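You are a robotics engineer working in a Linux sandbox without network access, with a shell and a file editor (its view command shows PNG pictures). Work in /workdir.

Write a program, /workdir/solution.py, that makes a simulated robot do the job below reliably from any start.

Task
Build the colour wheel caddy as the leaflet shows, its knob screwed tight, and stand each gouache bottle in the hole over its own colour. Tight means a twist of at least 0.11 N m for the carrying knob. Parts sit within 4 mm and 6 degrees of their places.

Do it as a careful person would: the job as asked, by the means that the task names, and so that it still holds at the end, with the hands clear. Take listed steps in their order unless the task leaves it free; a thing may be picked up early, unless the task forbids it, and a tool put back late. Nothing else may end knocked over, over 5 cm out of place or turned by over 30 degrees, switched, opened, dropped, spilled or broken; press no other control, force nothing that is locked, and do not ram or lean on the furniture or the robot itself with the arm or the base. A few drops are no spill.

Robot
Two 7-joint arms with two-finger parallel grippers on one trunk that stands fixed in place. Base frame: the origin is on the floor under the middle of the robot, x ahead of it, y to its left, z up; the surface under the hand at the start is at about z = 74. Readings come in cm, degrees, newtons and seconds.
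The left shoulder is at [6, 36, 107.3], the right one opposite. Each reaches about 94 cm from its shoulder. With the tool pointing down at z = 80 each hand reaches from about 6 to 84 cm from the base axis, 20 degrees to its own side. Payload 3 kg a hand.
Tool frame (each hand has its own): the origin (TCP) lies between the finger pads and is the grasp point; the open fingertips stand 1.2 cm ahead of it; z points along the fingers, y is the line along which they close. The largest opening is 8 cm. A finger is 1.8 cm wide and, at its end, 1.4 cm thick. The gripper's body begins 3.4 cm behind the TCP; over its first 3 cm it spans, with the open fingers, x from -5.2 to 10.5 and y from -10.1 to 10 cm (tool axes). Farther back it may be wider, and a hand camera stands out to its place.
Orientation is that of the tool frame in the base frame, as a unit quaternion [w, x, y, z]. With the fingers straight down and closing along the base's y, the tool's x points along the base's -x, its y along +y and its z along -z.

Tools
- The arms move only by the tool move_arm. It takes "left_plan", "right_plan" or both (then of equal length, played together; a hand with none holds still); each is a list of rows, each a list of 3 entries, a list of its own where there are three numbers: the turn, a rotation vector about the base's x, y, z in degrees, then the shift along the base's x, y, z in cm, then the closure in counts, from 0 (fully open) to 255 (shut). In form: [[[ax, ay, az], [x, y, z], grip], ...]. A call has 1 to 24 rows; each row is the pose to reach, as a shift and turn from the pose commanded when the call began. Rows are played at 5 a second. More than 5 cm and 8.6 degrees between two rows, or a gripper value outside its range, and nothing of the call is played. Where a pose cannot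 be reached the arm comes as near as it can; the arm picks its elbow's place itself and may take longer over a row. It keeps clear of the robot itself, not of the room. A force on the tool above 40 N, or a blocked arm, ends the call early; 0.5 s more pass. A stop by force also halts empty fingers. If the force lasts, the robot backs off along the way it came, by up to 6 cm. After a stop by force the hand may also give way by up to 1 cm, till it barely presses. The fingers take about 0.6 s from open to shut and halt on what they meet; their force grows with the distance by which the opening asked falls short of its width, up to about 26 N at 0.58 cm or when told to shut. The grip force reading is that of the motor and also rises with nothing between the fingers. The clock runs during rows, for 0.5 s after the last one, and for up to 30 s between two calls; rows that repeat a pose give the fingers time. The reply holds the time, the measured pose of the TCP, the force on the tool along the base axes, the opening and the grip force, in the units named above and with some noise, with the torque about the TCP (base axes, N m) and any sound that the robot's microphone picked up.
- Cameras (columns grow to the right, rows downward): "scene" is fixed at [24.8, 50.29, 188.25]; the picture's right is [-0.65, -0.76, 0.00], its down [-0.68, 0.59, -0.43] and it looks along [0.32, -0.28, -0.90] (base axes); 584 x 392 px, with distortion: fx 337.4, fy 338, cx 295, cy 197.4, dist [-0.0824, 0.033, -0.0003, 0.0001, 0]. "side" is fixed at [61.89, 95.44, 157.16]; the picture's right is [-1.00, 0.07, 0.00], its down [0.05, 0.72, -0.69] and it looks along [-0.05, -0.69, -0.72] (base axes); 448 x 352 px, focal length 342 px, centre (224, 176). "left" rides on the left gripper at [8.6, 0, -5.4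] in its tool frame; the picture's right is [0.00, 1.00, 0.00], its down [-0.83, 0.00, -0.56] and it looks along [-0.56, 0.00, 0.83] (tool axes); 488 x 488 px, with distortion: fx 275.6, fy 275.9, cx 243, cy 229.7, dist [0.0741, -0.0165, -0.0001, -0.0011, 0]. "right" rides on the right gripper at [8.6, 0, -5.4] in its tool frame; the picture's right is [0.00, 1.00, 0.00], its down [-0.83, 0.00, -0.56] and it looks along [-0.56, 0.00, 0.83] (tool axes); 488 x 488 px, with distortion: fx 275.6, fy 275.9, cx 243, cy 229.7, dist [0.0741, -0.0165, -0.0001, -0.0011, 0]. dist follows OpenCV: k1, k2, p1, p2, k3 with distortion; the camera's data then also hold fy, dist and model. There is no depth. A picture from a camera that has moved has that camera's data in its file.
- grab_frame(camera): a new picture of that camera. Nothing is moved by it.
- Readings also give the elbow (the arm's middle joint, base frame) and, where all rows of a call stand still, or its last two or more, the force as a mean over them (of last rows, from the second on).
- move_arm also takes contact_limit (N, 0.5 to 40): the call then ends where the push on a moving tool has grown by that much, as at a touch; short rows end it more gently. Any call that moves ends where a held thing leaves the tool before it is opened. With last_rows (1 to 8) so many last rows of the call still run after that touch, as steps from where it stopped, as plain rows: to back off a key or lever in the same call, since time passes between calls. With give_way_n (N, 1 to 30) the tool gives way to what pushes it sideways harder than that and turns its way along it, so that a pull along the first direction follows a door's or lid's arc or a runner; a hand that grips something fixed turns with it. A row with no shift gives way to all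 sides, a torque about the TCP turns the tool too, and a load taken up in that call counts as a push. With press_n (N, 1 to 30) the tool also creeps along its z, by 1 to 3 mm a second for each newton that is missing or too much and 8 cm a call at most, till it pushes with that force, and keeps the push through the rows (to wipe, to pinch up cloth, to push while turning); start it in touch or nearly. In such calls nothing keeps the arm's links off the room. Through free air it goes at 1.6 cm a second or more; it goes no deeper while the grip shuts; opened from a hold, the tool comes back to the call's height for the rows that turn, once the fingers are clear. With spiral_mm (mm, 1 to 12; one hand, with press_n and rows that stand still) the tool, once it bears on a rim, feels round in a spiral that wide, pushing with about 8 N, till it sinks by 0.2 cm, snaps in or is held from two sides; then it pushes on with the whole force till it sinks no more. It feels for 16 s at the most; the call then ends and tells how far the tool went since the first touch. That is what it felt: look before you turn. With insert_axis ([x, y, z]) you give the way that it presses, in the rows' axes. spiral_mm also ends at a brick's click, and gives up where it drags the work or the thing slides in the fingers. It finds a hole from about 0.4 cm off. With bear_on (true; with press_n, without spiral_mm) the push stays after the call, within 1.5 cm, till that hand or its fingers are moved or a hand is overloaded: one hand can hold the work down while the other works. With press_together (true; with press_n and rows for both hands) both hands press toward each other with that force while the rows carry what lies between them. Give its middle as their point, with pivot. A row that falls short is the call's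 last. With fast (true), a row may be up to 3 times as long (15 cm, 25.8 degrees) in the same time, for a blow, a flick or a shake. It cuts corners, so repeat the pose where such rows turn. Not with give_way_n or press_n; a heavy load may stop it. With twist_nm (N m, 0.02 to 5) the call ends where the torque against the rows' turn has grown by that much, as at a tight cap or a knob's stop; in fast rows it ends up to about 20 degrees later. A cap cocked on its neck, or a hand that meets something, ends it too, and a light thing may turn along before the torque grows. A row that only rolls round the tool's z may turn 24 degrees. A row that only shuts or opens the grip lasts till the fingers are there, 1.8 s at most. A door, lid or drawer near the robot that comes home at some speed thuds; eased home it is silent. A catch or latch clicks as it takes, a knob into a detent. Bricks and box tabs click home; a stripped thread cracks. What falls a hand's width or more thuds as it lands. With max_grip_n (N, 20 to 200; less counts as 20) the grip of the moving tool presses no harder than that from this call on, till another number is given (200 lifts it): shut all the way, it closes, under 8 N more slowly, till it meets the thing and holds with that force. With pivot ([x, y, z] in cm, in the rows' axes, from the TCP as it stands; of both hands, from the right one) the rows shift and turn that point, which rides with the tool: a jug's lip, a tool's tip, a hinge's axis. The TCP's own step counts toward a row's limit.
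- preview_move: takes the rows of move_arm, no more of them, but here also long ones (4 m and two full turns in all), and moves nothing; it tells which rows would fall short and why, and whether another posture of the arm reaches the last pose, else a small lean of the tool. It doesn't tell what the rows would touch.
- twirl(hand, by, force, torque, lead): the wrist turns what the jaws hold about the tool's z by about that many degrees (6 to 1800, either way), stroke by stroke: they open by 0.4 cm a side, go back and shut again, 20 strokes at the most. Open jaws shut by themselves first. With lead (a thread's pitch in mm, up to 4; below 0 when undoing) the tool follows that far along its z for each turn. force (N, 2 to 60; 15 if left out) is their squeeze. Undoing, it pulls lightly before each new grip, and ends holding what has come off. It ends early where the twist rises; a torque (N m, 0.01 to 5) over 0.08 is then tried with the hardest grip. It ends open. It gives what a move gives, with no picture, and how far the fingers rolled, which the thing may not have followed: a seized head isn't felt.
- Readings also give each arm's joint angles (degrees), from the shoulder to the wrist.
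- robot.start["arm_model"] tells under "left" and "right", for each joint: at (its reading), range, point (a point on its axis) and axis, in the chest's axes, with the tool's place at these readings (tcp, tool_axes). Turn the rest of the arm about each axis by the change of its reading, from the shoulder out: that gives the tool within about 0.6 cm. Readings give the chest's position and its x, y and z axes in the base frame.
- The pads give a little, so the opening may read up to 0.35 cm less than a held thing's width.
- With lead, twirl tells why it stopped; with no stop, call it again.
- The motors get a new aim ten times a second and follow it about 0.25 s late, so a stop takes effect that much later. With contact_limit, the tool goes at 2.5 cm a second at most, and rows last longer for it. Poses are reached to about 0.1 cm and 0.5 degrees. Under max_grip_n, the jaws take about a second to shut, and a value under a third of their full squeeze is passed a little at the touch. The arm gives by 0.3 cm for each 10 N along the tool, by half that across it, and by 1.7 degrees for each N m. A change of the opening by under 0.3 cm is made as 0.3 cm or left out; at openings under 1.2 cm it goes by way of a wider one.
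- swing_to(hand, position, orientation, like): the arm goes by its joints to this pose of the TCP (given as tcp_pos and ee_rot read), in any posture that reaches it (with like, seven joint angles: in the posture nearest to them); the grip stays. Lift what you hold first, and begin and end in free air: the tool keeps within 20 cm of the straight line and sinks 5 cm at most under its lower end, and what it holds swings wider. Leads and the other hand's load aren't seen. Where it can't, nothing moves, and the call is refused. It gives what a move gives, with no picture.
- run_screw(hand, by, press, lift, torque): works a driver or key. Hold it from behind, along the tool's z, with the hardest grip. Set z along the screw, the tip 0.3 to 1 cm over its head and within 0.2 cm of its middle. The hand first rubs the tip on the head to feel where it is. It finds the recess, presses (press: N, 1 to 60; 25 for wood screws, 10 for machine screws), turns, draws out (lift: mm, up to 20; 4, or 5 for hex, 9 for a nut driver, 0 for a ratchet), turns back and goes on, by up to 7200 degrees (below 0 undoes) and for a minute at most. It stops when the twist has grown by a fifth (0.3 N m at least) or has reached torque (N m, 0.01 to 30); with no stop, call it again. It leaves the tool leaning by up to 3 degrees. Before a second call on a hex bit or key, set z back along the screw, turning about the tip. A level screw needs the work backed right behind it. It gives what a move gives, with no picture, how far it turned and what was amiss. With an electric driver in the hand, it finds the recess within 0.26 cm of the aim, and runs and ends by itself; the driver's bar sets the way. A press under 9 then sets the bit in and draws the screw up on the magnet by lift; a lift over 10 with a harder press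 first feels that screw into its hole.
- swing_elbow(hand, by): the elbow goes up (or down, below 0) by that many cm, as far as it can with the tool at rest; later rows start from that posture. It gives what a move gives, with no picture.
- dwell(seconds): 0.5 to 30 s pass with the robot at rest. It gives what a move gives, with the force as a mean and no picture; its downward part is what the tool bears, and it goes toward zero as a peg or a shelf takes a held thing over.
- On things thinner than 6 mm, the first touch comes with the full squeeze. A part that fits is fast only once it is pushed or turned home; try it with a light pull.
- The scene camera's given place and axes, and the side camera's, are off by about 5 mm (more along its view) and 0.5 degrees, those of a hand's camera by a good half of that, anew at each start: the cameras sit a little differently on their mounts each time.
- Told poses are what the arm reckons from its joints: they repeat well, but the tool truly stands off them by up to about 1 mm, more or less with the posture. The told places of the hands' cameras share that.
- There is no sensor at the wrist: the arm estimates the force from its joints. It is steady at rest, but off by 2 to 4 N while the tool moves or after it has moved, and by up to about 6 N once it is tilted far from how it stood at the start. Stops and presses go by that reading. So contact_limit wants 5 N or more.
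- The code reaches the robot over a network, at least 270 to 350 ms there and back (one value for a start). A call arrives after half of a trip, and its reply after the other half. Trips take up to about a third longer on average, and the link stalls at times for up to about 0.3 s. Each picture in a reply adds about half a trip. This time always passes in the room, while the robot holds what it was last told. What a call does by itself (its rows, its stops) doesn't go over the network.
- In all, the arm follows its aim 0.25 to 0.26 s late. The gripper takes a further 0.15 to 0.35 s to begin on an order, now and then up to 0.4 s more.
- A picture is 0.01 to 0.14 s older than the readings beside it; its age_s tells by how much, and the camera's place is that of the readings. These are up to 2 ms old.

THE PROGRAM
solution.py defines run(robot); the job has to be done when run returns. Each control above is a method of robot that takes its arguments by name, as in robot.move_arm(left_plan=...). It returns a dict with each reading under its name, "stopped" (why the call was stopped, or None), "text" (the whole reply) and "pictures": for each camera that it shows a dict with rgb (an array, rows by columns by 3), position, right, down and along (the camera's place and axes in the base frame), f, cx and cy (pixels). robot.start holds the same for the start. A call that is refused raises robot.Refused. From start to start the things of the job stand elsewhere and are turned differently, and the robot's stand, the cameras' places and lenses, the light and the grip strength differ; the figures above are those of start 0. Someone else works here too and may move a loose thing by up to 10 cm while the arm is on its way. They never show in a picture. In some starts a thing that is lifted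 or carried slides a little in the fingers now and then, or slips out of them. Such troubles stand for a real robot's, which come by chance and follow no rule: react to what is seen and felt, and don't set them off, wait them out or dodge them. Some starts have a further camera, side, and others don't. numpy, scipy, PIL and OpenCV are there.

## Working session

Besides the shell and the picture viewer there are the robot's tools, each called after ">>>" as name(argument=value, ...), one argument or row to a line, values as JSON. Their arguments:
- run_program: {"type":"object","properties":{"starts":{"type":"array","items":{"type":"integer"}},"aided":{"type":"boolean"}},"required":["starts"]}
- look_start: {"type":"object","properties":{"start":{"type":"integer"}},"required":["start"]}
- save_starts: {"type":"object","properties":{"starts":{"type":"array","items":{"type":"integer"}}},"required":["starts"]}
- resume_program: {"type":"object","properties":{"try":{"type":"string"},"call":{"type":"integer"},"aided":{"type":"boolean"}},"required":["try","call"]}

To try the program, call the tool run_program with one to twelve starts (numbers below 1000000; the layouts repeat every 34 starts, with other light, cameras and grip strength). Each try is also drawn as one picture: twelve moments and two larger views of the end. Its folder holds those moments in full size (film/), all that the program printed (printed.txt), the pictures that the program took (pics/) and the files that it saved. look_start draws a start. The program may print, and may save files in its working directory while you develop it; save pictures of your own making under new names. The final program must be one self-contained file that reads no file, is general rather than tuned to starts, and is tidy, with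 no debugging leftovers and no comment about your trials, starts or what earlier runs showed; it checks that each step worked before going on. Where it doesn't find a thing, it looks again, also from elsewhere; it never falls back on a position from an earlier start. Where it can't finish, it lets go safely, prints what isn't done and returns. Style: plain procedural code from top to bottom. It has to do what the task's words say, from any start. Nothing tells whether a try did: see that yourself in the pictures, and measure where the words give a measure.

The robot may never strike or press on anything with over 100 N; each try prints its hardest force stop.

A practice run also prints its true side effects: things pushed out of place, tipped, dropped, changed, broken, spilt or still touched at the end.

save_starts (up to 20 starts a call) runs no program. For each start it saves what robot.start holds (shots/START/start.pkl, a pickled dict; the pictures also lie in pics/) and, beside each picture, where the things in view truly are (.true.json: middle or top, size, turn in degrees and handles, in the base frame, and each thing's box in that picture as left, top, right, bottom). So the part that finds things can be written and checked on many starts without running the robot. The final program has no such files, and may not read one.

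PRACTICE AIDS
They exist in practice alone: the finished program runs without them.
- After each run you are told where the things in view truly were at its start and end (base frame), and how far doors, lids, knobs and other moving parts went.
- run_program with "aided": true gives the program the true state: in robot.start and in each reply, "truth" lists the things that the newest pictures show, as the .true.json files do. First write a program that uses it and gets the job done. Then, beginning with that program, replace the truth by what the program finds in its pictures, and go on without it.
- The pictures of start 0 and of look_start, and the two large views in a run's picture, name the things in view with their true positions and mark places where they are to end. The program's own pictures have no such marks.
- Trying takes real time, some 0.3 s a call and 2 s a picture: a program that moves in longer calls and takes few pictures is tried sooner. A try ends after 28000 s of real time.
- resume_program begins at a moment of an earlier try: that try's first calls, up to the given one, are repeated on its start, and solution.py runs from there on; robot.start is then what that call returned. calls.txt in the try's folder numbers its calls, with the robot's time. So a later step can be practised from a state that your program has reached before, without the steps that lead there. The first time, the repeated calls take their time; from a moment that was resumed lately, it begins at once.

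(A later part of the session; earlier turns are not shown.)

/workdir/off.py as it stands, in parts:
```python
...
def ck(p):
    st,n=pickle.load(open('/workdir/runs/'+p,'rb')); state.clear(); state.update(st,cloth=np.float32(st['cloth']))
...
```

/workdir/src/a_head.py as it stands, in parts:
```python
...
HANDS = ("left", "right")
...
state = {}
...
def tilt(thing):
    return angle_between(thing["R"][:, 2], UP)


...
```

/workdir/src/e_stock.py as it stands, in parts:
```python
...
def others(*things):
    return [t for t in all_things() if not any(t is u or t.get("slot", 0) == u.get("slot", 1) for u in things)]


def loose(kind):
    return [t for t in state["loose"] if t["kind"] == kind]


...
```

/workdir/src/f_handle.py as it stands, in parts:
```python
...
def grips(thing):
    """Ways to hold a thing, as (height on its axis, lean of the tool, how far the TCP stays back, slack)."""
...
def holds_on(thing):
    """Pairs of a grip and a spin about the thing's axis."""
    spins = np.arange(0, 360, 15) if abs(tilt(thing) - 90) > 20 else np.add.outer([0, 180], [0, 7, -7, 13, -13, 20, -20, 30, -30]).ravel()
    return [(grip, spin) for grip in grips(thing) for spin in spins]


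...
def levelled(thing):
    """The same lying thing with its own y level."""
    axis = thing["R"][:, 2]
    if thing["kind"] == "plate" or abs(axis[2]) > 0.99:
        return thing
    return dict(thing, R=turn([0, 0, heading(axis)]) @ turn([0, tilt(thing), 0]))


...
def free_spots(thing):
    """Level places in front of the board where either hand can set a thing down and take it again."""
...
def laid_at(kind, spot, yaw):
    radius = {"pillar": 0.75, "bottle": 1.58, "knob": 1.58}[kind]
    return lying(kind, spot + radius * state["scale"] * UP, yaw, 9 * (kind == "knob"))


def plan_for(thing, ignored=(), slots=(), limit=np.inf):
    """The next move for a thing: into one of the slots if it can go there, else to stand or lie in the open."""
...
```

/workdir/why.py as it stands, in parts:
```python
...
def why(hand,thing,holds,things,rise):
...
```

View /workdir/v/a.png

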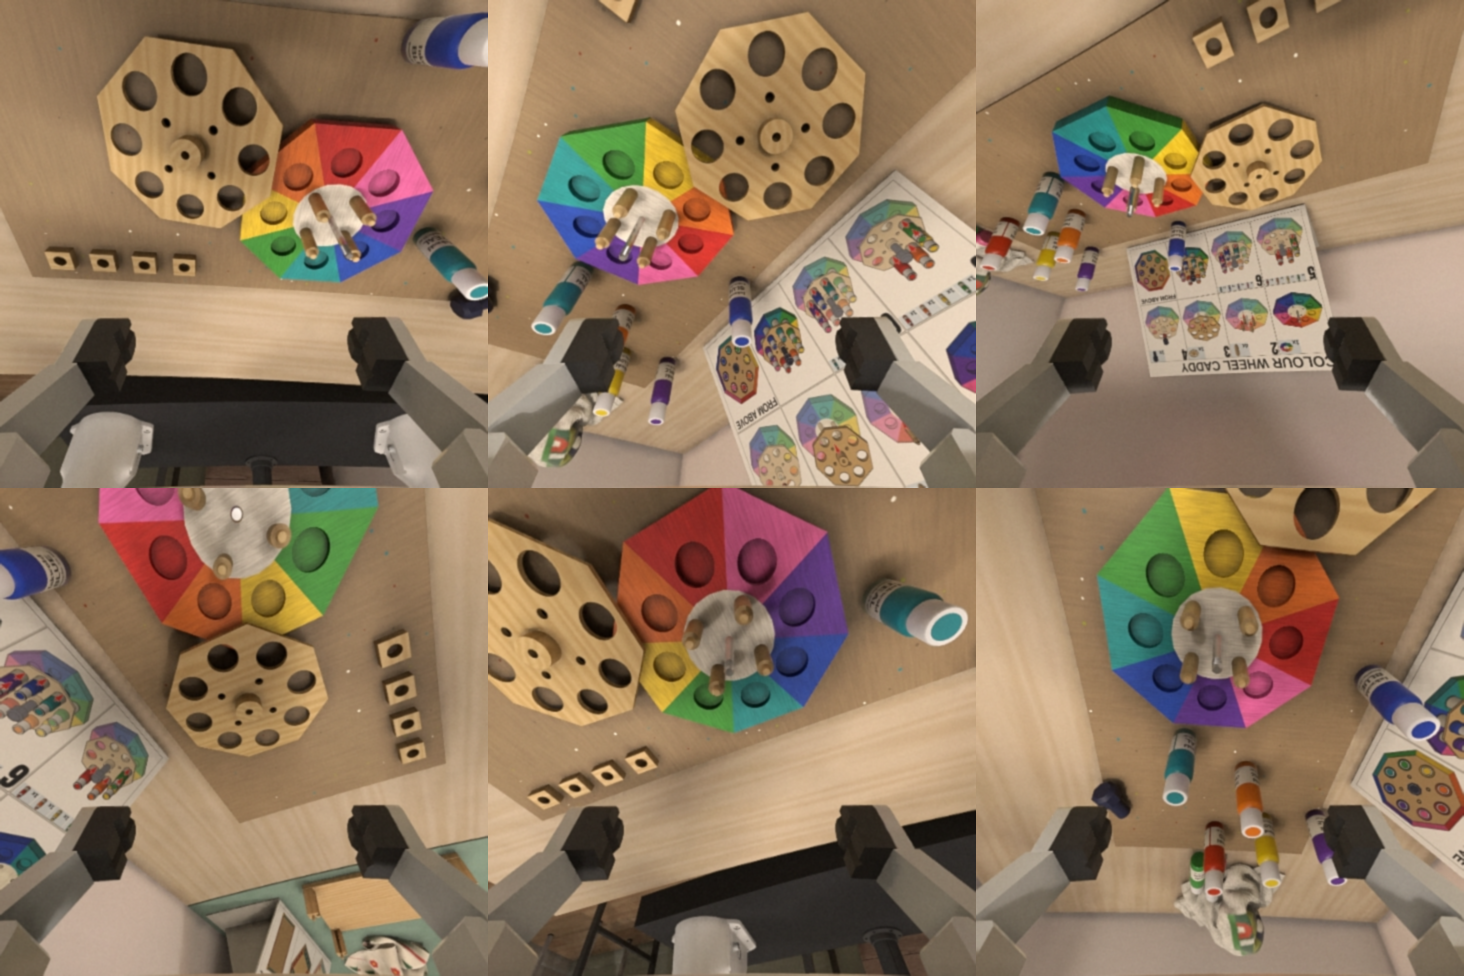

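```bash
cd /workdir && cat why.py t22.py; cat src/d_arm.py
```

```text
from off import *
import collections
def why(hand,thing,holds,things,rise):
    P,R=tool_poses(thing,holds); out=collections.Counter(); rows=[]
    for k,(g,s) in enumerate(holds):
        if not((R[k,2,2]<-.2)&(abs(R[k,2,1])<.55)): continue
        pts,room=hand_points(grip_width(thing['kind'],g[0])+g[3])
        cl=room_distance(hand,placed(P[k:k+1],R[k:k+1],pts),things)[0]-room
        rows.append((k,cl.min(),pts[cl.argmin()]))
    ks=[r[0] for r in rows]
    q,re=inverse(hand,P[ks],R[ks]); q2,re2=inverse(hand,P[ks]+rise*UP,R[ks],q)
    li=room_distance(hand,link_points(hand,q),things)-LINK_RADIUS
    res=[]
    for i,(k,c,p) in enumerate(rows):
        out[('hand' if c<0 else '')+(' reach' if not re[i] else ' rise' if not re2[i] else '')+(' link' if li[i].min()<0 and re[i] else '')]+=1
        res.append(dict(hold=holds[k],clear=round(c,2),pt=p,reach=re[i],rise=re2[i],link=round(li[i].min(),2),lk=li[i].argmin(),q=q[i].round(),q2=q2[i].round()))
    print(hand,dict(out)); return res
from off import *
import off
def carry_out(thing,plan): print('PLAN',thing['kind'],thing.get('slot'),middle(thing),tilt(thing).round(),plan['hand'],plan['hold'],'%.1f'%plan['cost'],plan['goal'].get('slot'),plan['goal']['c'],tilt(plan['goal']).round())
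def roll_aside(thing,plan): print('ROLL',thing['kind'],middle(thing),plan['shift'],plan['cost'])
off.carry_out=carry_out; off.roll_aside=roll_aside; off.inspect=lambda t:True; off.search=lambda:print('search')
for c in sys.argv[1:]:
    ck(c); t0=time.time()
    done=next(k for k,s in enumerate(STEPS) if not set(s)<=set(state['built']))
    advance([s for s in STEPS[done] if s not in state['built']]); print('%.0f s'%(time.time()-t0))

# ---------------------------------------------------------------- the arms and the room around them

def forward(hand, q):
    """Tool places and axes, and the joints' points and axes, for a batch of joint angles."""
    model, chest = state["arms"][hand], state["chest"]
    R, shift, points, axes = np.tile(np.eye(3), (len(q), 1, 1)), np.zeros((len(q), 3)), [], []
    for j, (axis, point) in enumerate(zip(unit(model["axis"]), np.array(model["point"]))):
        points.append(R @ point + shift)
        axes.append(R @ axis)
        joint = turn((q[:, j] - model["at"][j])[:, None] * axis)
        shift = shift + np.einsum("nij,nj->ni", R, point - joint @ point)
        R = R @ joint
    return R @ model["tcp"] + shift + chest, R @ np.array(model["tool_axes"]).T, np.stack(points, 1) + chest, np.stack(axes, 1)


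def shoulder(hand):
    return state["chest"] + state["arms"][hand]["point"][0]


def inverse(hand, P, R, seed=None):
    """Elbow-up joint angles for a batch of tool poses, and whether they reach them."""
    limits = np.array(state["arms"][hand]["range"]) + [4, -4]
    limits[3, 0] = STRAIGHT_ELBOW
    if seed is None:
        bearing = heading(P - 21 * R[:, :, 2] - shoulder(hand))
        roll = SIDE[hand] * (heading(R[:, :, 1]) - 90 - bearing)
        seed = np.tile([0.0, 15, 0, 110, 0, 50, 0], (len(P), 1))
        seed[:, 0], seed[:, 6] = -SIDE[hand] * bearing, limits[6].mean() + wrap(roll - limits[6].mean())
    q = np.array(seed, float)
    for left in range(28, -1, -1):
        p, r, points, axes = forward(hand, q)
        miss = np.c_[P - p, 20 * np.radians(turn_vector(R @ r.transpose(0, 2, 1)))]
        J = np.concatenate([np.cross(axes, p[:, None] - points), 20 * axes], 2)
        solve = J @ np.linalg.inv(J.transpose(0, 2, 1) @ J + np.eye(6))
        drift = np.radians(q) * [0, 0, -0.5, 0, 0, 0, 0] * (left > 5)
        step = drift + np.einsum("nij,nj->ni", solve, miss - np.einsum("nji,nj->ni", J, drift))
        step /= np.maximum(1, np.abs(step).max(1, keepdims=True) / 0.4)
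        q = np.clip(q + np.degrees(step), limits[:, 0], limits[:, 1])
    return q, norm(miss) < 0.1


def hand_points(width):
    """Points on the hand in the tool frame, with the room that each wants around it."""
    fingers = [(x * wide, side * (width / 2 + y * thick), z) for side in (-1, 1) for x in (-1, 0, 1) for y in (0, 0.5, 1)
               for z, wide, thick in ((1.08, 0.9, 1.4), (0.54, 0.9, 1.4), (0, 0.9, 1.5), (-1.1, 1, 1.9), (-2.3, 1.05, 2.3))]
    body = [(x, y, -3.6) for x in np.linspace(-2, 2, 5) for y in np.linspace(-10.2, 10.2, 21)]
    body += [(x * wide, y, z) for x in (-1, 1) for y in np.linspace(-10.2, 10.2, 9) for z, wide in ((-5.5, 2.6), (-8, 3), (-11, 3.3))]
    body += [(x, y, -3.9) for x in (-5.2, -4.1, -3, 3, 4, 5, 6, 7.1, 8.2, 9.3, 10.5) for y in (-1.7, -0.6, 0.6, 1.7)]
    body += [(x, y, z) for x in (-5.2, 10.5) for y in (-1.7, 1.7) for z in (-6, -8)]
    body += [p + z * UP for p in polar(5.4, np.arange(12) * 30.0) for z in (-11, -14, -17, -20, -23.5, -27, -30)]
    body += [(x, y, z) for x in (-2.5, 2.5) for y in (-9.5, 9.5) for z in (-13, -16.5)]
    return np.array(fingers + body, float), np.r_[np.full(len(fingers), 0.1), np.full(len(body), 0.45)]


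def rim_points(thing):
    rims = [circle([0, 0, z], r, 8 + 2 * int(r))[0] for a, b, r in STACK[thing["kind"]] for z in (a, (a + b) / 2, b)]
    return point_on(thing, np.concatenate(rims))


def link_points(hand, q):
    """Middles of balls, LINK_RADIUS wide, that cover an arm from the elbow to the wrist; the forearm bulges toward the other arm."""
    _, _, joints, axes = forward(hand, q)
    elbow, wrist, inward = joints[:, 3], joints[:, 4], -SIDE[hand] * axes[:, 5] * np.sign(state["arms"][hand]["axis"][5][1])
    shares = ((1, 0), (0.5, 0), (0.25, 0), (0, 0), (0.45, 4), (0.3, 6.5), (0.15, 7), (0, 7.5), (0, 4))
    return np.stack([wrist + share * (elbow - wrist) + bulge * inward for share, bulge in shares] + [joints[:, 6]], 1)


def solid_distance(points, solids):
    """From points to the nearest cylinder; far ones are skipped."""
    distance = np.full(points.shape[:-1], 9.0)
    lo, hi = points.reshape(-1, 3).min(0), points.reshape(-1, 3).max(0)
    for foot, axis, height, radius, _ in solids:
        centre, extent = foot + axis * height / 2, np.abs(axis) * height / 2 + radius * np.sqrt(np.maximum(1 - axis ** 2, 0)) + 9
        if (centre + extent > lo).all() and (centre - extent < hi).all():
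            near = (np.abs(points - centre) < extent).all(-1)
            distance[near] = np.minimum(distance[near], cylinder_distance(points[near], foot, axis, height, radius))
    return distance


def room_distance(hand, points, things):
    """From points, grouped by pose, to the furniture, the robot's other parts and some things."""
    other = HANDS[1 - HANDS.index(hand)]
    robot = [(flat(shoulder(h)), UP, shoulder(h)[2] + 10, 12, ()) for h in HANDS] + [(park_place(other) - 2 * UP, UP, 40, 13, ())]
    distance = solid_distance(points, solids_of(things) + robot)
    if not state["leaflet"]:
        return np.minimum(distance, points[..., 2] - state["desk"] - 12)
    board, scale = state["board"], state["scale"]
    local = (points - board["c"]) @ board["R"]
    back = (state["leaflet"]["c"] - board["c"]) @ board["R"][:, 0] + 19
    return np.min([distance, points[..., 2] - state["desk"], leaflet_distance(points) - 0.7,
                   box_distance(local, -UP, np.eye(3), [scale * BOARD_HALF[0], scale * BOARD_HALF[1], 1]),
                   box_distance(local, scale * HOLDERS_AT, np.eye(3), scale * HOLDERS_HALF),
                   local[..., 1] - state["desk ends"][0] - 1, state["desk ends"][1] + 6 - local[..., 1], back - local[..., 0]], axis=0)


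def placed(P, R, points):
    return P[:, None] + np.einsum("nij,kj->nki", R, points)


def pose_costs(hand, P, R, width, things, rise=0, leeway=0):
    """How awkward each tool pose is; infinite where it collides or, up to a rise above it, is out of reach."""
    points, room = hand_points(width)
    world, cost = placed(P, R, points), np.full(len(P), np.inf)
    clear = room_distance(hand, world, things) - room
    finger = room < 0.2
    ok = np.flatnonzero(clear.min(1) > -leeway)
    if not len(ok):
        return cost
    q, reached = inverse(hand, P[ok], R[ok])
    if rise:
        reached &= inverse(hand, P[ok] + rise * UP, R[ok], q)[1]
    limits = np.array(state["arms"][hand]["range"])
    links = room_distance(hand, link_points(hand, q), things).min(1) - LINK_RADIUS
    cloth = np.maximum(on_grid(state["cloth"], world[ok]) - world[ok, :, 2], 0)
    value = (3 * ramp(clear[ok][:, finger].min(1), 0.9, 0) ** 2 + 3 * ramp(clear[ok][:, ~finger].min(1), 2, 0) ** 2
             + 1.5 * cloth[:, finger].max(1) + 0.7 * cloth[:, ~finger].max(1)
             + 2 * ramp(q[:, 3], 65, STRAIGHT_ELBOW) ** 2 + np.abs(q[:, 4]) / 100 + 3 * ramp(np.abs(q[:, 4]), 110, 140)
             + np.abs(q[:, 6] - limits[6].mean()) / 400 + 3 * ramp(q[:, 0], 45, 75)
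             + 2 * ramp(np.minimum(q - limits[:, 0], limits[:, 1] - q).min(1), 25, 4) ** 2 + 3 * ramp(links, 2, 0) ** 2)
    cost[ok] = np.where(reached & (links > -leeway), value, np.inf)
    return cost


# ---------------------------------------------------------------- moving

def command(name, **arguments):
    state["reading"] = getattr(state["robot"], name)(**arguments)
    note(name, {k: v for k, v in arguments.items() if k not in ("left_plan", "right_plan", "like", "orientation", "position")}, brief=1)  #D
    return state["reading"]


def pose(hand):
    w, x, y, z = state["reading"][hand + "_ee_rot"]
    return np.array(state["reading"][hand + "_tcp_pos"], float), Rotation.from_quat([x, y, z, w]).as_matrix()


def opening(hand):
    return state["reading"][hand + "_gripper_width"]


def move(hand, P, R=None, step=3.0, rest=0, ease=1, **options):
    """Go straight to a pose, slowing down if ease is above 1; tells why the move was stopped, if it was."""
    here, axes = pose(hand)
    shift, spin = P - here, np.zeros(3) if R is None else turn_vector(R @ axes.T)
    count = int(np.clip(np.ceil(ease * max(norm(shift) / step, norm(spin) / 7)), 1, 24 - rest))
    rows = [[list(spin * share), list(shift * share), state["grip"][hand]] for share in 1 - (np.arange(count)[::-1] / count) ** ease]
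    reply = command("move_arm", **{hand + "_plan": rows + rows[-1:] * rest}, **options)
    if "leant on" in reply["text"] or "blocked" in (reply["stopped"] or ""):
        back = unit(here - pose(hand)[0]) + 2 * UP
        command("move_arm", **{hand + "_plan": [[[0, 0, 0], list(back * share), state["grip"][hand]] for share in (0.5, 1)]})
        raise RuntimeError(f"the {hand} arm touched something")
    return reply["stopped"]


def free_move(hand, P, R=None, step=3.0):
    """A move that is meant to touch nothing."""
    for _ in range(2):
        stopped = move(hand, P, R, step)
        if stopped:
            raise RuntimeError(f"the {hand} hand was {stopped}")
        if norm(pose(hand)[0] - P) < 0.6:
            return
    raise RuntimeError(f"the {hand} hand did not get where it should")


def set_opening(hand, width):
    state["grip"][hand] = int(np.clip(255 * (1 - width / 8), 0, 255))
    move(hand, pose(hand)[0], rest=2)


def shut(hand):
    state["grip"][hand] = 255
    move(hand, pose(hand)[0], rest=4)


def all_things():
    return caddy() + state["loose"]


def path_room(hand, postures, points):
    """The least room on the way by the joints from posture to posture."""
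    q = np.concatenate([np.linspace(a, b, 2 + int(np.abs(b - a).max() / 2.5)) for a, b in zip(postures, postures[1:])])
    P, R, _, _ = forward(hand, q)
    room = room_distance(hand, placed(P, R, points), all_things()).min(1)
    return np.minimum(room, room_distance(hand, link_points(hand, q), all_things()).min(1) - LINK_RADIUS)


def swing(hand, start, end):
    """Go by the joints from one posture to another, in halves if the robot refuses the whole."""
    P, R, _, _ = forward(hand, end[None])
    x, y, z, w = Rotation.from_matrix(R[0]).as_quat()
    try:
        stopped = command("swing_to", hand=hand, position=list(P[0]), orientation=[w, x, y, z], like=list(end))["stopped"]
    except state["robot"].Refused:
        note("REFUSED", start.round(), end.round(), state["reading"][hand + "_joint angles"], count=1)  #D
        if np.abs(end - start).max() < 25:
            return free_move(hand, P[0], R[0])
        swing(hand, start, (start + end) / 2)
        return swing(hand, (start + end) / 2, end)
    if stopped:
        raise RuntimeError(f"the {hand} arm's swing was stopped ({stopped})")


def travel(hand, P, R):
    """Rise straight up, swing over everything to above a pose, and sink straight to it."""
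    here, axes = pose(hand)
    points = hand_points(opening(hand))[0]
    if state["held"]:
        points = np.r_[points, rim_points(state["held"])]
    hang = [-(points @ r[2]).min() for r in (axes, R)]
    middle_way = shoulder(hand) + polar(44, heading((here + P) / 2 - shoulder(hand)))
    now, best = np.array([state["reading"][hand + "_joint angles"]]), None
    for detour, level in [(d, z) for d in (0, 1) for z in (13.5, 17.5, 22, 27)]:
        places = [p + UP * max(0, state["desk"] + level + h - p[2]) for p, h in zip((here, P), hang)]
        turned = [axes, R]
        if detour:
            places.insert(1, flat(middle_way) + UP * (state["desk"] + level + max(hang) + 4))
            turned.insert(1, tool_axes(heading(R[:, 1]) - 90))
        q, reached = inverse(hand, np.array(places), np.array(turned))
        if places[0][2] > here[2] + 0.3:
            q[:1], reached[:1] = inverse(hand, places[0][None], axes[None], now)
        else:
            q[0], reached[0] = now[0], True
        if reached.all():
            room = path_room(hand, q, points)
            wanted = min(2.0, room[0] - 0.3, room[-1] - 0.3)
            if best is None or room.min() > best[0]:
                best = room.min(), places, q
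            if room.min() > max(wanted, 0.5):
                best = room.min(), places, q
                break
    if best is None or best[0] < 0:
        raise RuntimeError(f"no clear way for the {hand} hand")
    _, places, q = best
    note("travel", hand, P, "level", level, "detour", detour, "room %.1f" % best[0], "q", q[-1].round())  #D
    if places[0][2] > here[2] + 0.3:
        free_move(hand, places[0], axes, 4)
    for start, end in zip(q, q[1:]):
        swing(hand, start, end)
    if places[-1][2] > P[2] + 0.3:
        free_move(hand, P, R, 4)


def park_place(hand):
    return np.array([30, 38 * SIDE[hand], DESK_HEIGHT + 60])


def park(hand):
    if norm(pose(hand)[0] - park_place(hand)) > 2:
        travel(hand, park_place(hand), tool_axes(0))


def make_way_for(hand):
    park(HANDS[1 - HANDS.index(hand)])


def look(hand):
    picture = state["robot"].grab_frame(camera=hand)["pictures"][hand]
    note("look", hand, count=1)  #D
    return make_view(picture, hand, opening(hand))


def look_at(point, count, hands=HANDS, height=24.0):
    """Pictures of a place from several sides, taken by the hand that gets there best."""
    yaws, pitches = (a.ravel() for a in np.meshgrid(np.arange(0, 360, 30.0), [20, 10, 0, -12, -25, -40]))
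    R = np.array([tool_axes(yaw, pitch) for yaw, pitch in zip(yaws, pitches)])
    eyes = flat(point) + (state["desk"] + height) * UP - polar((state["desk"] + height - point[2]) * np.tan(np.radians(20 - pitches)), yaws)
    P = eyes - R @ CAMERA_AT
    costs = {h: pose_costs(h, P, R, 8, all_things()) + np.abs(pitches) / 30 for h in hands}
    hand = min(hands, key=lambda h: np.sort(np.minimum(costs[h], 20))[:12].sum() - 4 * (norm(pose(h)[0] - park_place(h)) > 2))
    traits, chosen = np.c_[eyes / 12, R[:, :, 0], 2.5 * R[:, :, 2]], []
    for _ in range(count):
        novelty = np.min([np.minimum(norm(traits - traits[k]), 2) for k in chosen] + [np.full(len(P), 2)], axis=0)
        merit = 2 * novelty - costs[hand]
        if np.isfinite(merit.max()):
            chosen.append(int(merit.argmax()))
    if chosen:
        make_way_for(hand)
        widen(hand)
    views = []
    for k in sorted(chosen, key=lambda k: wrap(yaws[k] - heading(point - shoulder(hand)) + 45 * SIDE[hand])):
        travel(hand, P[k], R[k])
        views.append(look(hand))
    return views


def widen(hand):
    if state["grip"][hand]:
        set_opening(hand, 8)
```

```bash
cd /workdir && cat src/a_head.py
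```

```text
"""Build the colour wheel caddy and stand each gouache bottle over its own colour.

Lengths are in cm and angles in degrees. A thing is a dict with its kind, its
origin "c" and its axes "R" (z runs along its own upright axis).
"""
from functools import partial

import cv2
import numpy as np
from scipy.optimize import linear_sum_assignment
from scipy.spatial.transform import Rotation

UP = np.array([0.0, 0.0, 1.0])
HANDS = ("left", "right")
SIDE = {"left": 1, "right": -1}
TOOL_DOWN = np.diag([-1.0, 1.0, -1.0])
STRAIGHT_ELBOW, LINK_RADIUS, RELEASE_SLACK, SNUG, ROLLING_WIDTH = 38, 6.2, 0.9, 0.5, 1.8
CAMERA_AT = np.array([8.6, 0.0, -5.4])
CAMERA_AXES = np.array([[0, 1, 0], [-0.8281, 0, -0.5607], [-0.5607, 0, 0.8281]])

# The paints' hues, in the order of the base's sectors (anticlockwise from above), and the leaflet's steps.
HUE = {"red": 6, "orange": 23, "yellow": 47, "green": 113, "teal": 184, "blue": 230, "purple": 266, "pink": 332}
PILLARS = ("pillar 1", "pillar 2", "pillar 3", "pillar 4")
STEPS = (PILLARS, ("plate",), ("knob",), ("green", "yellow", "orange", "red"), ("pink", "purple", "blue", "teal"))
SLOTS = sum(STEPS, ())
ROD_GRIP, KNOB_GRIP, KNOB_TWIST, EASY_REACH, AWKWARD, MISHAP_LIMIT = 6.5, 5.2, 0.3, 73.5, 11, 30
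MISHAP_LIMIT = 9  #D

# Nominal sizes; one common scale is measured on the base.
BASE_APOTHEM, PLATE_APOTHEM = 10.5, 9.1
BOTTLE_RING, PIN_RING, PLATE_HOLE = 6.774, 3.39, 1.67
BASE_THICK, PLATE_THICK, BOARD_THICK = 2.2, 0.6, 0.6
POCKET_DEPTH, PEG, PILLAR_BODY, BOSS = 0.87, 0.8, 4.0, 1.6
BOARD_HALF, LEAFLET_HALF, LEAFLET_TALL, LEAFLET_LEAN, DESK_HEIGHT = (17.0, 40.0), 21.0, 29.7, 22.5, 74.0
HOLDERS_AT, HOLDERS_HALF = np.array([-12.35, 26.2, 0]), np.array([1.7, 9.9, 1.25])
# Each kind as a stack of cylinders (from, to, radius) along its z, and the rims (z, radius) that show.
STACK = {"pillar": [(0, 0.8, 0.36), (0.8, 4.8, 0.75), (4.8, 5.6, 0.36)],
         "bottle": [(0, 7.2, 1.58), (7.2, 10.0, 1.27)],
         "knob": [(0, 3.95, 1.07), (3.95, 6.15, 1.72), (6.15, 6.5, 1.3)],
         "plate": [(-0.6, 0, 9.5), (0, 1.6, 1.59)],
         "base": [(-2.2, 0, 11.0), (0, 7.4, 0.36)],
         "board": [], "leaflet": []}
RIMS = {"pillar": [(0, 0.3), (0.8, 0.75), (4.8, 0.75), (5.6, 0.3)],
        "bottle": [(0.05, 1.58), (1.1, 1.58), (4.25, 1.58), (7.6, 1.27), (10.0, 1.27), (10.0, 0.89)],
        "knob": [(0, 1.07), (6.5, 1.3)]}

# The part of the desk that is searched, as a grid.
CELL = 0.2
GRID = np.stack(np.meshgrid(np.arange(22, 112, CELL), np.arange(-78, 76, CELL), [0.0], indexing="ij"), -1)[:, :, 0]

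state = {}


# ---------------------------------------------------------------- geometry

def norm(v):
    return np.linalg.norm(v, axis=-1)


def unit(v):
    v = np.asarray(v, float)
    return v / np.maximum(norm(v), 1e-9)[..., None]


def flat(v):
    return np.asarray(v, float) * [1, 1, 0]


def polar(radius, angle):
    a = np.radians(angle)
    return np.stack([radius * np.cos(a), radius * np.sin(a), 0 * (radius * a)], -1)


def heading(v):
    return np.degrees(np.arctan2(v[..., 1], v[..., 0]))


def wrap(angle, period=360):
    return (angle + period / 2) % period - period / 2


def turn(vector):
    return Rotation.from_rotvec(np.radians(vector)).as_matrix()


def turn_vector(R):
    return np.degrees(Rotation.from_matrix(R).as_rotvec())


def angle_between(a, b):
    return np.degrees(np.arccos(np.clip((unit(a) * unit(b)).sum(-1), -1, 1)))


def turn_onto(a, b):
    """The shortest turn that takes direction a to direction b."""
    return turn(unit(np.cross(a, b)) * angle_between(a, b))


def tool_axes(yaw, pitch=0):
    """Fingers down; a positive pitch points them toward the hand camera's side."""
    return turn([0, 0, yaw]) @ turn([0, pitch, 0]) @ TOOL_DOWN


def make(kind, c, R=None, **more):
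    return dict(kind=kind, c=np.array(c, float), R=np.eye(3) if R is None else R, **more)


def point_on(thing, local):
    return thing["c"] + state["scale"] * np.asarray(local, float) @ thing["R"].T


def length(kind):
    return STACK[kind][-1][1]


def middle(thing):
    return point_on(thing, [0, 0, length(thing["kind"]) / 2 if thing["kind"] in RIMS else 0])


def lying(kind, centre, yaw, rise=0):
    R = turn([0, 0, yaw]) @ turn([0, 90 - rise, 0])
    return make(kind, centre - state["scale"] * length(kind) / 2 * R[:, 2], R)


def tilt(thing):
    return angle_between(thing["R"][:, 2], UP)


def cylinders(thing):
    """A thing as cylinders (foot, axis, height, radius, middles of the holes that one can see through)."""
    s, kind = state["scale"], thing["kind"]
    holes = point_on(thing, polar(BOTTLE_RING, np.arange(8) * 45.0)) if kind == "plate" else ()
    return [(point_on(thing, [0, 0, a]), thing["R"][:, 2], (b - a) * s, r * s, holes if a < 0 else ()) for a, b, r in STACK[kind]]


def solids_of(things, but=None):
    return [c for t in things if t is not but for c in cylinders(t)]


def cylinder_distance(points, foot, axis, height, radius):
    p = points - foot
    a = p @ axis
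    out = np.sqrt(np.maximum((p * p).sum(-1) - a * a, 0)) - radius
    a = np.abs(a - height / 2) - height / 2
    return np.hypot(np.maximum(a, 0), np.maximum(out, 0)) + np.minimum(np.maximum(a, out), 0)


def box_distance(points, centre, R, half):
    d = np.abs((points - centre) @ R) - half
    return norm(np.maximum(d, 0)) + np.minimum(d.max(-1), 0)


def hidden(points, eye, solids, slack):
    """Which points lie behind one of the cylinders, each shrunk by the slack."""
    out = np.zeros(len(points), bool)
    ray = eye - points
    for foot, axis, height, radius, holes in solids:
        p = points - foot
        a, da = p @ axis, ray @ axis + 1e-9
        t1, t2 = (slack - a) / da, (height - slack - a) / da
        lo, hi = np.maximum(np.minimum(t1, t2), 0), np.minimum(np.maximum(t1, t2), 1)
        p, d = p - a[:, None] * axis, ray - da[:, None] * axis
        t = np.clip(-(p * d).sum(1) / ((d * d).sum(1) + 1e-9), lo, hi)
        behind = (lo < hi) & (norm(p + t[:, None] * d) < radius - slack)
        for hole in holes:
            gaps = [norm(np.cross(points + t[:, None] * ray - hole, axis)) for t in (lo, hi)]
            behind &= np.maximum(*gaps) > PLATE_HOLE * state["scale"] - 0.1
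        out |= behind
    return out
```

```bash
cd /workdir && cat > t41.py <<'E'
from why import *
ck('033_start87/c_0350.pkl')
k=loose('knob')[0]; print(k['c'],k['R'],tilt(k),k.get('moves'),state['desk'])
for h in HANDS:
    r=why(h,levelled(k),holds_on(k),others(k),8)
    for x in r:
        if x['clear']>0 and x['reach'] and x['rise']: print(x['hold'],x['link'],x['q'])
print(free_spots(k))
E
python3 t41.py | head -70
```

```text
[ 32.16 -12.32  79.76] [[ 1.  0.  0.]
 [ 0. -1. -0.]
 [ 0.  0. -1.]] 180.0 None 73.23023288292926
left {'hand': 688, 'hand reach': 602, 'hand link': 186, '': 678, ' reach': 120, ' link': 6, ' rise': 18, 'hand rise link': 6}
((2.4, 160, 0.1, 2.0), np.int64(0)) 2.8 [  58.   34.    0.  116.   25.   43. -142.]
((2.4, 160, 0.1, 2.0), np.int64(15)) 2.8 [  58.   36.    0.  113.   19.   47. -151.]
((2.4, 160, 0.1, 2.0), np.int64(30)) 2.8 [  59.   37.    0.  111.   12.   50. -160.]
((2.4, 160, 0.1, 2.0), np.int64(45)) 2.8 [  60.   37.    0.  110.    6.   53. -170.]
((2.4, 160, 0.1, 2.0), np.int64(60)) 2.8 [  61.   38.    0.  109.    1.   53. -179.]
((2.4, 160, 0.1, 2.0), np.int64(75)) 2.8 [  63.   37.   -0.  109.   -5.   53. -188.]
((2.4, 160, 0.1, 2.0), np.int64(90)) 2.8 [  64.   37.   -0.  111.  -11.   51. -198.]
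((2.4, 160, 0.1, 2.0), np.int64(180)) 2.8 [ 62.  31.  -1. 126. -54.  21. 112.]
((2.4, 160, 0.1, 2.0), np.int64(195)) 2.8 [ 61.  31.  -2. 127. -62.  15. 103.]
((2.4, 160, 0.1, 2.0), np.int64(210)) 2.8 [ 76.  32. -18. 131. -47.   1.  79.]
((2.4, 160, 0.1, 2.0), np.int64(225)) 2.8 [ 77.  33. -14. 136.  -5.  -7.  26.]
((2.4, 160, 0.1, 2.0), np.int64(240)) 2.8 [ 63.  32.  -1. 136.   0.  -8.   2.]
((2.4, 160, 0.1, 2.0), np.int64(255)) 2.8 [ 49.  32.  12. 136.   3.  -7. -20.]
((2.4, 160, 0.1, 2.0), np.int64(270)) 2.8 [ 43.  33.  21. 133.  33.  -2. -64.]
((2.4, 160, 0.1, 2.0), np.int64(285)) 2.8 [  62.   31.    3.  128.   63.   13. -101.]
((2.4, 160, 0.1, 2.0), np.int64(300)) 2.8 [  62.   31.    1.  127.   56.   20. -110.]
((2.4, 160, 0.1, 2.0), np.int64(315)) 2.8 [  60.   31.    0.  125.   48.   26. -118.]
((2.4, 160, 0.1, 2.0), np.int64(330)) 2.8 [  59.   32.    0.  122.   40.   32. -126.]
((2.4, 160, 0.1, 2.0), np.int64(345)) 2.8 [  58.   33.    0.  119.   32.   38. -134.]
((2.4, 160, 0.1, 0.9), np.int64(0)) 2.8 [  58.   34.    0.  116.   25.   43. -142.]
((2.4, 160, 0.1, 0.9), np.int64(15)) 2.8 [  58.   36.    0.  113.   19.   47. -151.]
((2.4, 160, 0.1, 0.9), np.int64(30)) 2.8 [  59.   37.    0.  111.   12.   50. -160.]
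((2.4, 160, 0.1, 0.9), np.int64(45)) 2.8 [  60.   37.    0.  110.    6.   53. -170.]
((2.4, 160, 0.1, 0.9), np.int64(60)) 2.8 [  61.   38.    0.  109.    1.   53. -179.]
((2.4, 160, 0.1, 0.9), np.int64(75)) 2.8 [  63.   37.   -0.  109.   -5.   53. -188.]
((2.4, 160, 0.1, 0.9), np.int64(90)) 2.8 [  64.   37.   -0.  111.  -11.   51. -198.]
((2.4, 160, 0.1, 0.9), np.int64(180)) 2.8 [ 62.  31.  -1. 126. -54.  21. 112.]
((2.4, 160, 0.1, 0.9), np.int64(195)) 2.8 [ 61.  31.  -2. 127. -62.  15. 103.]
((2.4, 160, 0.1, 0.9), np.int64(210)) 2.8 [ 76.  32. -18. 131. -47.   1.  79.]
((2.4, 160, 0.1, 0.9), np.int64(225)) 2.8 [ 77.  33. -14. 136.  -5.  -7.  26.]
((2.4, 160, 0.1, 0.9), np.int64(240)) 2.8 [ 63.  32.  -1. 136.   0.  -8.   2.]
((2.4, 160, 0.1, 0.9), np.int64(255)) 2.8 [ 49.  32.  12. 136.   3.  -7. -20.]
((2.4, 160, 0.1, 0.9), np.int64(270)) 2.8 [ 43.  33.  21. 133.  33.  -2. -64.]
((2.4, 160, 0.1, 0.9), np.int64(285)) 2.8 [  62.   31.    3.  128.   63.   13. -101.]
((2.4, 160, 0.1, 0.9), np.int64(300)) 2.8 [  62.   31.    1.  127.   56.   20. -110.]
((2.4, 160, 0.1, 0.9), np.int64(315)) 2.8 [  60.   31.    0.  125.   48.   26. -118.]
((2.4, 160, 0.1, 0.9), np.int64(330)) 2.8 [  59.   32.    0.  122.   40.   32. -126.]
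((2.4, 160, 0.1, 0.9), np.int64(345)) 2.8 [  58.   33.    0.  119.   32.   38. -134.]
((2.4, 160, 0.48, 2.0), np.int64(0)) 2.8 [  58.   35.    0.  116.   25.   43. -143.]
((2.4, 160, 0.48, 2.0), np.int64(15)) 2.8 [  58.   36.    0.  113.   18.   48. -151.]
((2.4, 160, 0.48, 2.0), np.int64(30)) 2.8 [  59.   37.    0.  110.   12.   51. -160.]
((2.4, 160, 0.48, 2.0), np.int64(45)) 2.8 [  60.   38.    0.  109.    6.   53. -170.]
((2.4, 160, 0.48, 2.0), np.int64(60)) 2.8 [  61.   38.    0.  108.    1.   54. -179.]
((2.4, 160, 0.48, 2.0), np.int64(75)) 2.8 [  63.   38.   -0.  108.   -5.   53. -188.]
((2.4, 160, 0.48, 2.0), np.int64(90)) 2.8 [  64.   37.   -0.  110.  -11.   51. -198.]
((2.4, 160, 0.48, 2.0), np.int64(180)) 2.8 [ 62.  31.  -1. 126. -54.  21. 112.]
((2.4, 160, 0.48, 2.0), np.int64(195)) 2.8 [ 61.  31.  -2. 128. -62.  15. 104.]
((2.4, 160, 0.48, 2.0), np.int64(210)) 2.8 [ 77.  32. -19. 132. -47.   1.  79.]
((2.4, 160, 0.48, 2.0), np.int64(225)) 2.8 [ 77.  32. -14. 137.  -4.  -7.  26.]
((2.4, 160, 0.48, 2.0), np.int64(240)) 2.8 [ 63.  32.  -1. 137.   0.  -9.   2.]
((2.4, 160, 0.48, 2.0), np.int64(255)) 2.8 [ 49.  32.  12. 137.   2.  -8. -19.]
((2.4, 160, 0.48, 2.0), np.int64(270)) 2.8 [ 42.  33.  22. 134.  32.  -3. -64.]
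((2.4, 160, 0.48, 2.0), np.int64(285)) 2.8 [  62.   31.    3.  128.   63.   13. -102.]
((2.4, 160, 0.48, 2.0), np.int64(300)) 2.8 [  61.   31.    1.  127.   56.   20. -111.]
((2.4, 160, 0.48, 2.0), np.int64(315)) 2.8 [  60.   31.    0.  125.   47.   26. -118.]
((2.4, 160, 0.48, 2.0), np.int64(330)) 2.8 [  58.   32.    0.  122.   39.   32. -126.]
((2.4, 160, 0.48, 2.0), np.int64(345)) 2.8 [  58.   33.    0.  119.   32.   38. -134.]
((2.4, 160, 0.48, 0.9), np.int64(0)) 2.8 [  58.   35.    0.  116.   25.   43. -143.]
((2.4, 160, 0.48, 0.9), np.int64(15)) 2.8 [  58.   36.    0.  113.   18.   48. -151.]
((2.4, 160, 0.48, 0.9), np.int64(30)) 2.8 [  59.   37.    0.  110.   12.   51. -160.]
((2.4, 160, 0.48, 0.9), np.int64(45)) 2.8 [  60.   38.    0.  109.    6.   53. -170.]
((2.4, 160, 0.48, 0.9), np.int64(60)) 2.8 [  61.   38.    0.  108.    1.   54. -179.]
((2.4, 160, 0.48, 0.9), np.int64(75)) 2.8 [  63.   38.   -0.  108.   -5.   53. -188.]
((2.4, 160, 0.48, 0.9), np.int64(90)) 2.8 [  64.   37.   -0.  110.  -11.   51. -198.]
((2.4, 160, 0.48, 0.9), np.int64(180)) 2.8 [ 62.  31.  -1. 126. -54.  21. 112.]
((2.4, 160, 0.48, 0.9), np.int64(195)) 2.8 [ 61.  31.  -2. 128. -62.  15. 104.]Traceback (most recent call last):
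  File "/workdir/t41.py", line 7, in <module>
    if x['clear']>0 and x['reach'] and x['rise']: print(x['hold'],x['link'],x['q'])
                                                  ~~~~~^^^^^^^^^^^^^^^^^^^^^^^^^^^^
BrokenPipeError: [Errno 32] Broken pipe
```

```bash
cd /workdir && cat > t41.py <<'E'
from why import *
ck('033_start87/c_0350.pkl')
k=loose('knob')[0]; print(k['c'],tilt(k),k.get('moves'),state['desk'],{a:b for a,b in k.items() if a not in 'cR'})
sp=free_spots(k); print(sp)
print(plan_for(k,slots=['knob']))
for s in sp:
  for yaw in (0,180):
    g=laid_at('knob',s,yaw)
    hs=[((*gr[:3],.9),sp_) for gr in grips(k) if abs(gr[1])>100 and gr[2:]==(.1,2.) for sp_ in range(0,360,15)]
    for h in HANDS:
        r=why(h,g,hs,others(k),8)
        print(sorted({x['hold'][0][:2] for x in r if x['clear']>0 and x['reach'] and x['rise'] and x['link']>0}))
for h in HANDS:
    r=why(h,levelled(k),holds_on(k),others(k),8)
    print(sorted({x['hold'][0][:2] for x in r if x['clear']>0 and x['reach'] and x['rise'] and x['link']>0}))
E
python3 t41.py | cut -c1-400 | head -50
```

```text
[ 32.16 -12.32  79.76] 180.0 None 73.23023288292926 {'kind': 'knob', 'seen': 150, 'score': np.float64(0.7455649317098819), 'merit': np.float64(0.616593625977774), 'inspected': True}
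[array([44.  ,  0.  , 73.23]), array([ 44.  , -10.  ,  73.23]), array([44.  , 10.  , 73.23])]
None
left {'hand reach': 29, 'hand': 25, '': 5, ' reach': 1}
[(2.4, -105), (2.4, 105), (2.4, 120), (5.1, 105), (5.1, 120)]
right {'hand': 25, '': 5, 'hand reach': 29, ' reach': 1}
[(2.4, -105), (2.4, 105), (2.4, 120), (5.1, 105), (5.1, 120)]
left {'hand': 55, '': 5}
[(2.4, 105), (2.4, 120), (5.1, -105), (5.1, 105), (5.1, 120)]
right {'hand': 55, '': 5}
[(2.4, 105), (2.4, 120), (5.1, -105), (5.1, 105), (5.1, 120)]
left {'hand reach': 19, 'hand': 27, '': 6, 'hand rise': 4, 'hand rise link': 4}
[(2.4, -105), (2.4, 105), (2.4, 120), (5.1, -105), (5.1, 105), (5.1, 120)]
right {'hand': 18, '': 5, 'hand reach': 36, ' reach': 1}
[(2.4, -105), (2.4, 105), (2.4, 120), (5.1, -105), (5.1, 105)]
left {'hand': 53, '': 5, 'hand reach': 2}
[(2.4, 105), (2.4, 120), (5.1, -105), (5.1, 105), (5.1, 120)]
right {'hand': 53, '': 5, 'hand reach': 2}
[(2.4, 105), (2.4, 120), (5.1, -105), (5.1, 105), (5.1, 120)]
left {'hand reach': 36, '': 5, 'hand': 18, ' reach': 1}
[(2.4, -105), (2.4, 105), (2.4, 120), (5.1, -105), (5.1, 105)]
right {'hand': 27, '': 6, 'hand reach': 19, 'hand rise': 4, 'hand rise link': 4}
[(2.4, -105), (2.4, 105), (2.4, 120), (5.1, -105), (5.1, 105), (5.1, 120)]
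left {'hand': 53, '': 5, 'hand reach': 2}
[(2.4, 105), (2.4, 120), (5.1, -105), (5.1, 105), (5.1, 120)]
right {'hand': 53, '': 5, 'hand reach': 2}
[(2.4, 105), (2.4, 120), (5.1, -105), (5.1, 105), (5.1, 120)]
left {'hand': 688, 'hand reach': 602, 'hand link': 186, '': 678, ' reach': 120, ' link': 6, ' rise': 18, 'hand rise link': 6}
[(2.4, -160), (2.4, -132), (2.4, -120), (2.4, 160), (5.1, -160), (5.1, 160)]
right {'hand': 832, 'hand rise': 28, 'hand reach': 382, '': 642, ' reach': 172, ' rise': 8, 'hand rise link': 24, 'hand link': 216}
[(2.4, -160), (2.4, -132), (2.4, -120), (2.4, 160), (5.1, -160), (5.1, 160)]
```

```bash
cd /workdir && cat > drops.py <<'E'
import glob,collections,re
C=collections.Counter(); n=0
for r in sorted(glob.glob('runs/0[23]*/log.txt')):
    last=None; n+=1
    for l in open(r):
        if ' PLAN ' in l: last=l
        if 'MISHAP' in l and ('left the tool' in l or 'slipped' in l) and last:
            k=last.split()[last.split().index('PLAN')+1]; C[k]+=1
            if k in('plate','knob'): print(r,l[:6],k)
print(n,C)
E
python3 drops.py; cat src/b_vision.py
```

```text
runs/023_start28/log.txt  226 t plate
runs/023_start28/log.txt  254 t plate
runs/023_start28/log.txt  257 t plate
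runs/026_start12/log.txt  309 t knob
runs/028_start25/log.txt  226 t plate
runs/032_start50/log.txt  247 t plate
runs/032_start50/log.txt  343 t knob
runs/032_start50/log.txt  347 t knob
runs/033_start87/log.txt  326 t knob
runs/033_start96/log.txt  311 t plate
86 Counter({'bottle': 25, 'pillar': 8, 'plate': 6, 'knob': 4})

# ---------------------------------------------------------------- pictures

def make_view(picture, hand, width):
    axes = np.array([picture["right"], picture["down"], picture["along"]], float)
    R = Rotation.from_matrix(axes.T @ CAMERA_AXES).as_matrix()
    image = cv2.GaussianBlur(picture["rgb"].astype(np.float32), (0, 0), 0.7)
    return dict(hand=hand, width=width, R=R, P=np.array(picture["position"]) - R @ CAMERA_AT, image=image,
                f=np.array([picture["f"], picture.get("fy", picture["f"])]),
                centre=np.array([picture["cx"], picture["cy"]]), dist=np.array(picture.get("dist", np.zeros(5))))


def camera(view, eye=None):
    """The camera's place and axes, with the correction of its mount."""
    eye = state["eye"][view["hand"]] if eye is None else eye
    return view["P"] + view["R"] @ (CAMERA_AT + eye[:3]), CAMERA_AXES @ (view["R"] @ turn(eye[3:])).T


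def project(view, points, eye=None):
    origin, axes = camera(view, eye)
    p = (points - origin) @ axes.T
    z = np.maximum(p[..., 2], 1e-3)
    x, y = p[..., 0] / z, p[..., 1] / z
    k1, k2, p1, p2, k3 = view["dist"]
    r2 = np.minimum(x * x + y * y, 2.5)
    g = 1 + r2 * (k1 + r2 * (k2 + r2 * k3))
    u = x * g + 2 * p1 * x * y + p2 * (r2 + 2 * x * x)
    v = y * g + 2 * p2 * x * y + p1 * (r2 + 2 * y * y)
    return np.clip(np.stack([u, v], -1) * view["f"] + view["centre"], -5000, 5000)


def sample(image, uv, how=cv2.INTER_LINEAR):
    if not len(uv):
        return np.zeros(uv.shape[:-1] + image.shape[2:], image.dtype)
    grid = uv.astype(np.float32).reshape(len(uv), -1, 2)
    return cv2.remap(image, grid, None, how).reshape(uv.shape[:-1] + image.shape[2:])


def open_part(view):
    """The part of a picture that the hand itself does not cover."""
    known = state["calibrated"][view["hand"]]
    if view.get("masked") != known:
        mask = np.zeros(view["image"].shape[:2], np.float32)
        mask[3:445, 3:-3] = 1
        grow, gap = (0.15 if known else 0.7), view["width"] / 2
        for side in (-1, 1):
            corners = [(x * (wide + grow), side * y, z) for z, wide, thick in ((1.1 + grow, 0.9, 1.4), (-3.7, 1.1, 2.7))
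                       for x in (-1, 1) for y in (gap - grow, gap + thick + grow)]
            hull = cv2.convexHull(project(view, view["P"] + np.array(corners) @ view["R"].T).astype(np.int32))
            cv2.fillConvexPoly(mask, hull, 0)
        view["mask"], view["masked"] = mask, known
    return view["mask"]


def sees(view, points, solids=()):
    shown = sample(open_part(view), project(view, points)) > 0.99
    return shown & ~hidden(points, camera(view)[0], solids, -0.08)


# ---------------------------------------------------------------- fitting outlines to pictures

def circle(centre, radius, count):
    angles = np.arange(count) * 360 / count
    return np.asarray(centre) + polar(radius, angles), polar(1, angles + 90)


def line(a, b, count):
    a, b = np.asarray(a, float), np.asarray(b, float)
    return a + ((np.arange(count) + 0.5) / count)[:, None] * (b - a), np.tile(unit(b - a), (count, 1))


def octagon(apothem, z):
    corners = polar(apothem / np.cos(np.pi / 8), np.arange(9) * 45 - 22.5) + z * UP
    return [line(a, b, 8) for a, b in zip(corners, corners[1:])]


def faces(kind, points, eye):
    """Which points on a thing it does not hide itself from an eye, all in its own frame."""
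    return ~hidden(points, eye, [(a * UP, UP, b - a, r, ()) for a, b, r in STACK[kind]], 0.02)


def outline(kind, eye):
    """Points and tangents of the edges that show from an eye, both in the thing's own frame."""
    if kind == "base":
        parts = octagon(BASE_APOTHEM, 0) + [circle([0, 0, 0], 4.365, 32)]
        parts += [line(polar(4.6, a), polar(11.2, a), 8) for a in np.arange(8) * 45 + 22.5]
        parts += [circle(c, 1.641, 12) for c in polar(BOTTLE_RING, np.arange(8) * 45)]
        parts += [circle(c, 0.404, 10) for c in polar(PIN_RING, np.arange(4) * 90 + 45)]
    elif kind == "plate":
        parts = octagon(PLATE_APOTHEM, 0) + [circle([0, 0, BOSS], 1.59, 20), circle([0, 0, BOSS], 0.433, 10)]
        parts += [circle(c, PLATE_HOLE, 16) for c in polar(BOTTLE_RING, np.arange(8) * 45)]
        parts += [circle(c, 0.46, 10) for c in polar(PIN_RING, np.arange(4) * 90 + 45)]
    elif kind == "board":
        corners = np.array([[1, 1, 0], [-1, 1, 0], [-1, -1, 0], [1, -1, 0], [1, 1, 0]]) * [*BOARD_HALF, 0]
        parts = [line(a, b, int(norm(b - a))) for a, b in zip(corners, corners[1:])]
    elif kind == "leaflet":
        corners = np.array([[0, 1, 1], [0, 1, 0], [0, -1, 0], [0, -1, 1]]) * [0, LEAFLET_HALF, LEAFLET_TALL]
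        parts = [line(a, b, 40) for a, b in zip(corners / state["scale"], corners[1:] / state["scale"])]
    else:
        parts = [circle([0, 0, z], r, int(8 + 10 * r)) for z, r in RIMS[kind]]
        away = norm(flat(eye))
        for a, b, r in STACK[kind]:
            if away > r:
                spread = np.degrees(np.arccos(r / away))
                for side in polar(r, heading(eye) + np.array([-spread, spread])):
                    parts.append(line(side + (a + 0.15) * UP, side + (b - 0.15) * UP, int(1 + 2.5 * (b - a))))
    points, tangents = (np.concatenate(p) for p in zip(*parts))
    keep = faces(kind, points, eye)
    return points[keep], tangents[keep]


def find_edges(view, points, tangents, reach, eye=None):
    """For each outline point the nearest clear edge across it: its pixel, the normal and a weight."""
    uv = project(view, points, eye)
    along = unit(project(view, points + 0.01 * tangents, eye) - uv)
    across = along[:, ::-1] * [-1, 1]
    steps = np.arange(-reach - 1.5, reach + 1.51, 0.5)
    grid = uv[:, None] + steps[:, None] * across[:, None]
    strip = sum(sample(view["image"], grid + k * along[:, None], cv2.INTER_CUBIC) for k in (-1.2, 0, 1.2)) / 3
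    slope, steps = norm(strip[:, 2:] - strip[:, :-2]), steps[2:-2]
    mid = slope[:, 1:-1]
    peaks = mid * (mid >= slope[:, 2:]) * (mid > slope[:, :-2])
    best = (np.sqrt(peaks) * np.exp(-0.5 * (steps / (0.7 * reach)) ** 2)).argmax(1)
    rows = np.arange(len(points))
    a, b, c = slope[rows, best], slope[rows, best + 1], slope[rows, best + 2]
    offset = steps[best] + np.clip(0.25 * (a - c) / (a - 2 * b + c - 1e-9), -0.5, 0.5)
    weight = np.clip((peaks[rows, best] - 2) / 8, 0, 1)
    return uv + offset[:, None] * across, across, weight, offset


def visible_outline(thing, view, solids):
    eye = (camera(view)[0] - thing["c"]) @ thing["R"] / state["scale"]
    points, tangents = outline(thing["kind"], eye)
    keep = sees(view, point_on(thing, points), solids)
    return points[keep], tangents[keep]


def fit(thing, views, shift, twist, reaches, solids=(), scale=0, mount=0):
    """Pull a thing's outline onto the edges in the views.

    shift and twist tell how far it may be off along and about the base's axes; scale and mount
    do so for the common scale and the camera's mount. The result's "score" is the share of its
    outline that lies on edges.
    """
    hand = views[0]["hand"]
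    spread = np.r_[np.ones(3) * shift, np.ones(3) * twist, scale, np.ones(6) * mount]
    free = np.flatnonzero(spread)
    pivot = (middle(thing) - thing["c"]) @ thing["R"] / state["scale"]
    start, scale0, eye0 = middle(thing), state["scale"], state["eye"][hand]
    x = np.zeros(13)

    def posed(x):
        R, s = turn(x[3:6]) @ thing["R"], scale0 + x[6]
        return start + x[:3] - s * R @ pivot, R, s, (eye0 + x[7:] if np.any(mount) else None)

    def misses(x, found):
        c, R, s, eye = posed(x)
        return np.concatenate([((project(v, c + s * p @ R.T, eye) - uv) * n).sum(1) for v, p, uv, n, _ in found])

    result = dict(thing, score=0.0, seen=0)
    for reach in reaches:
        found = []
        for view in views:
            points, tangents = visible_outline(result, view, solids)
            if len(points) > 3:
                uv, normal, weight, _ = find_edges(view, point_on(result, points), tangents @ result["R"].T, reach)
                found.append((view, points, uv, normal, weight))
        if not found:
            return dict(result, score=0.0, seen=0)
        strength = np.concatenate([f[4] for f in found])
        miss = misses(x, found)
        J = np.stack([(misses(x + 1e-3 * np.eye(13)[i], found) - miss) * 1e3 for i in free], 1)
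        prior, step = np.diag(4 / spread[free] ** 2), np.zeros(len(free))
        for _ in range(6):
            w = strength / (1 + ((miss + J @ step) / (reach / 3)) ** 2) ** 2
            step = -np.linalg.solve(J.T @ (J * w[:, None]) + prior, J.T @ (w * miss) + prior @ x[free])
        x[free] += step
        c, R, state["scale"], eye = posed(x)
        if eye is not None:
            state["eye"][hand] = eye
        result = dict(thing, c=c, R=R, seen=len(miss), score=np.mean(strength * np.exp(-(miss + J @ step) ** 2)))
    return result
```

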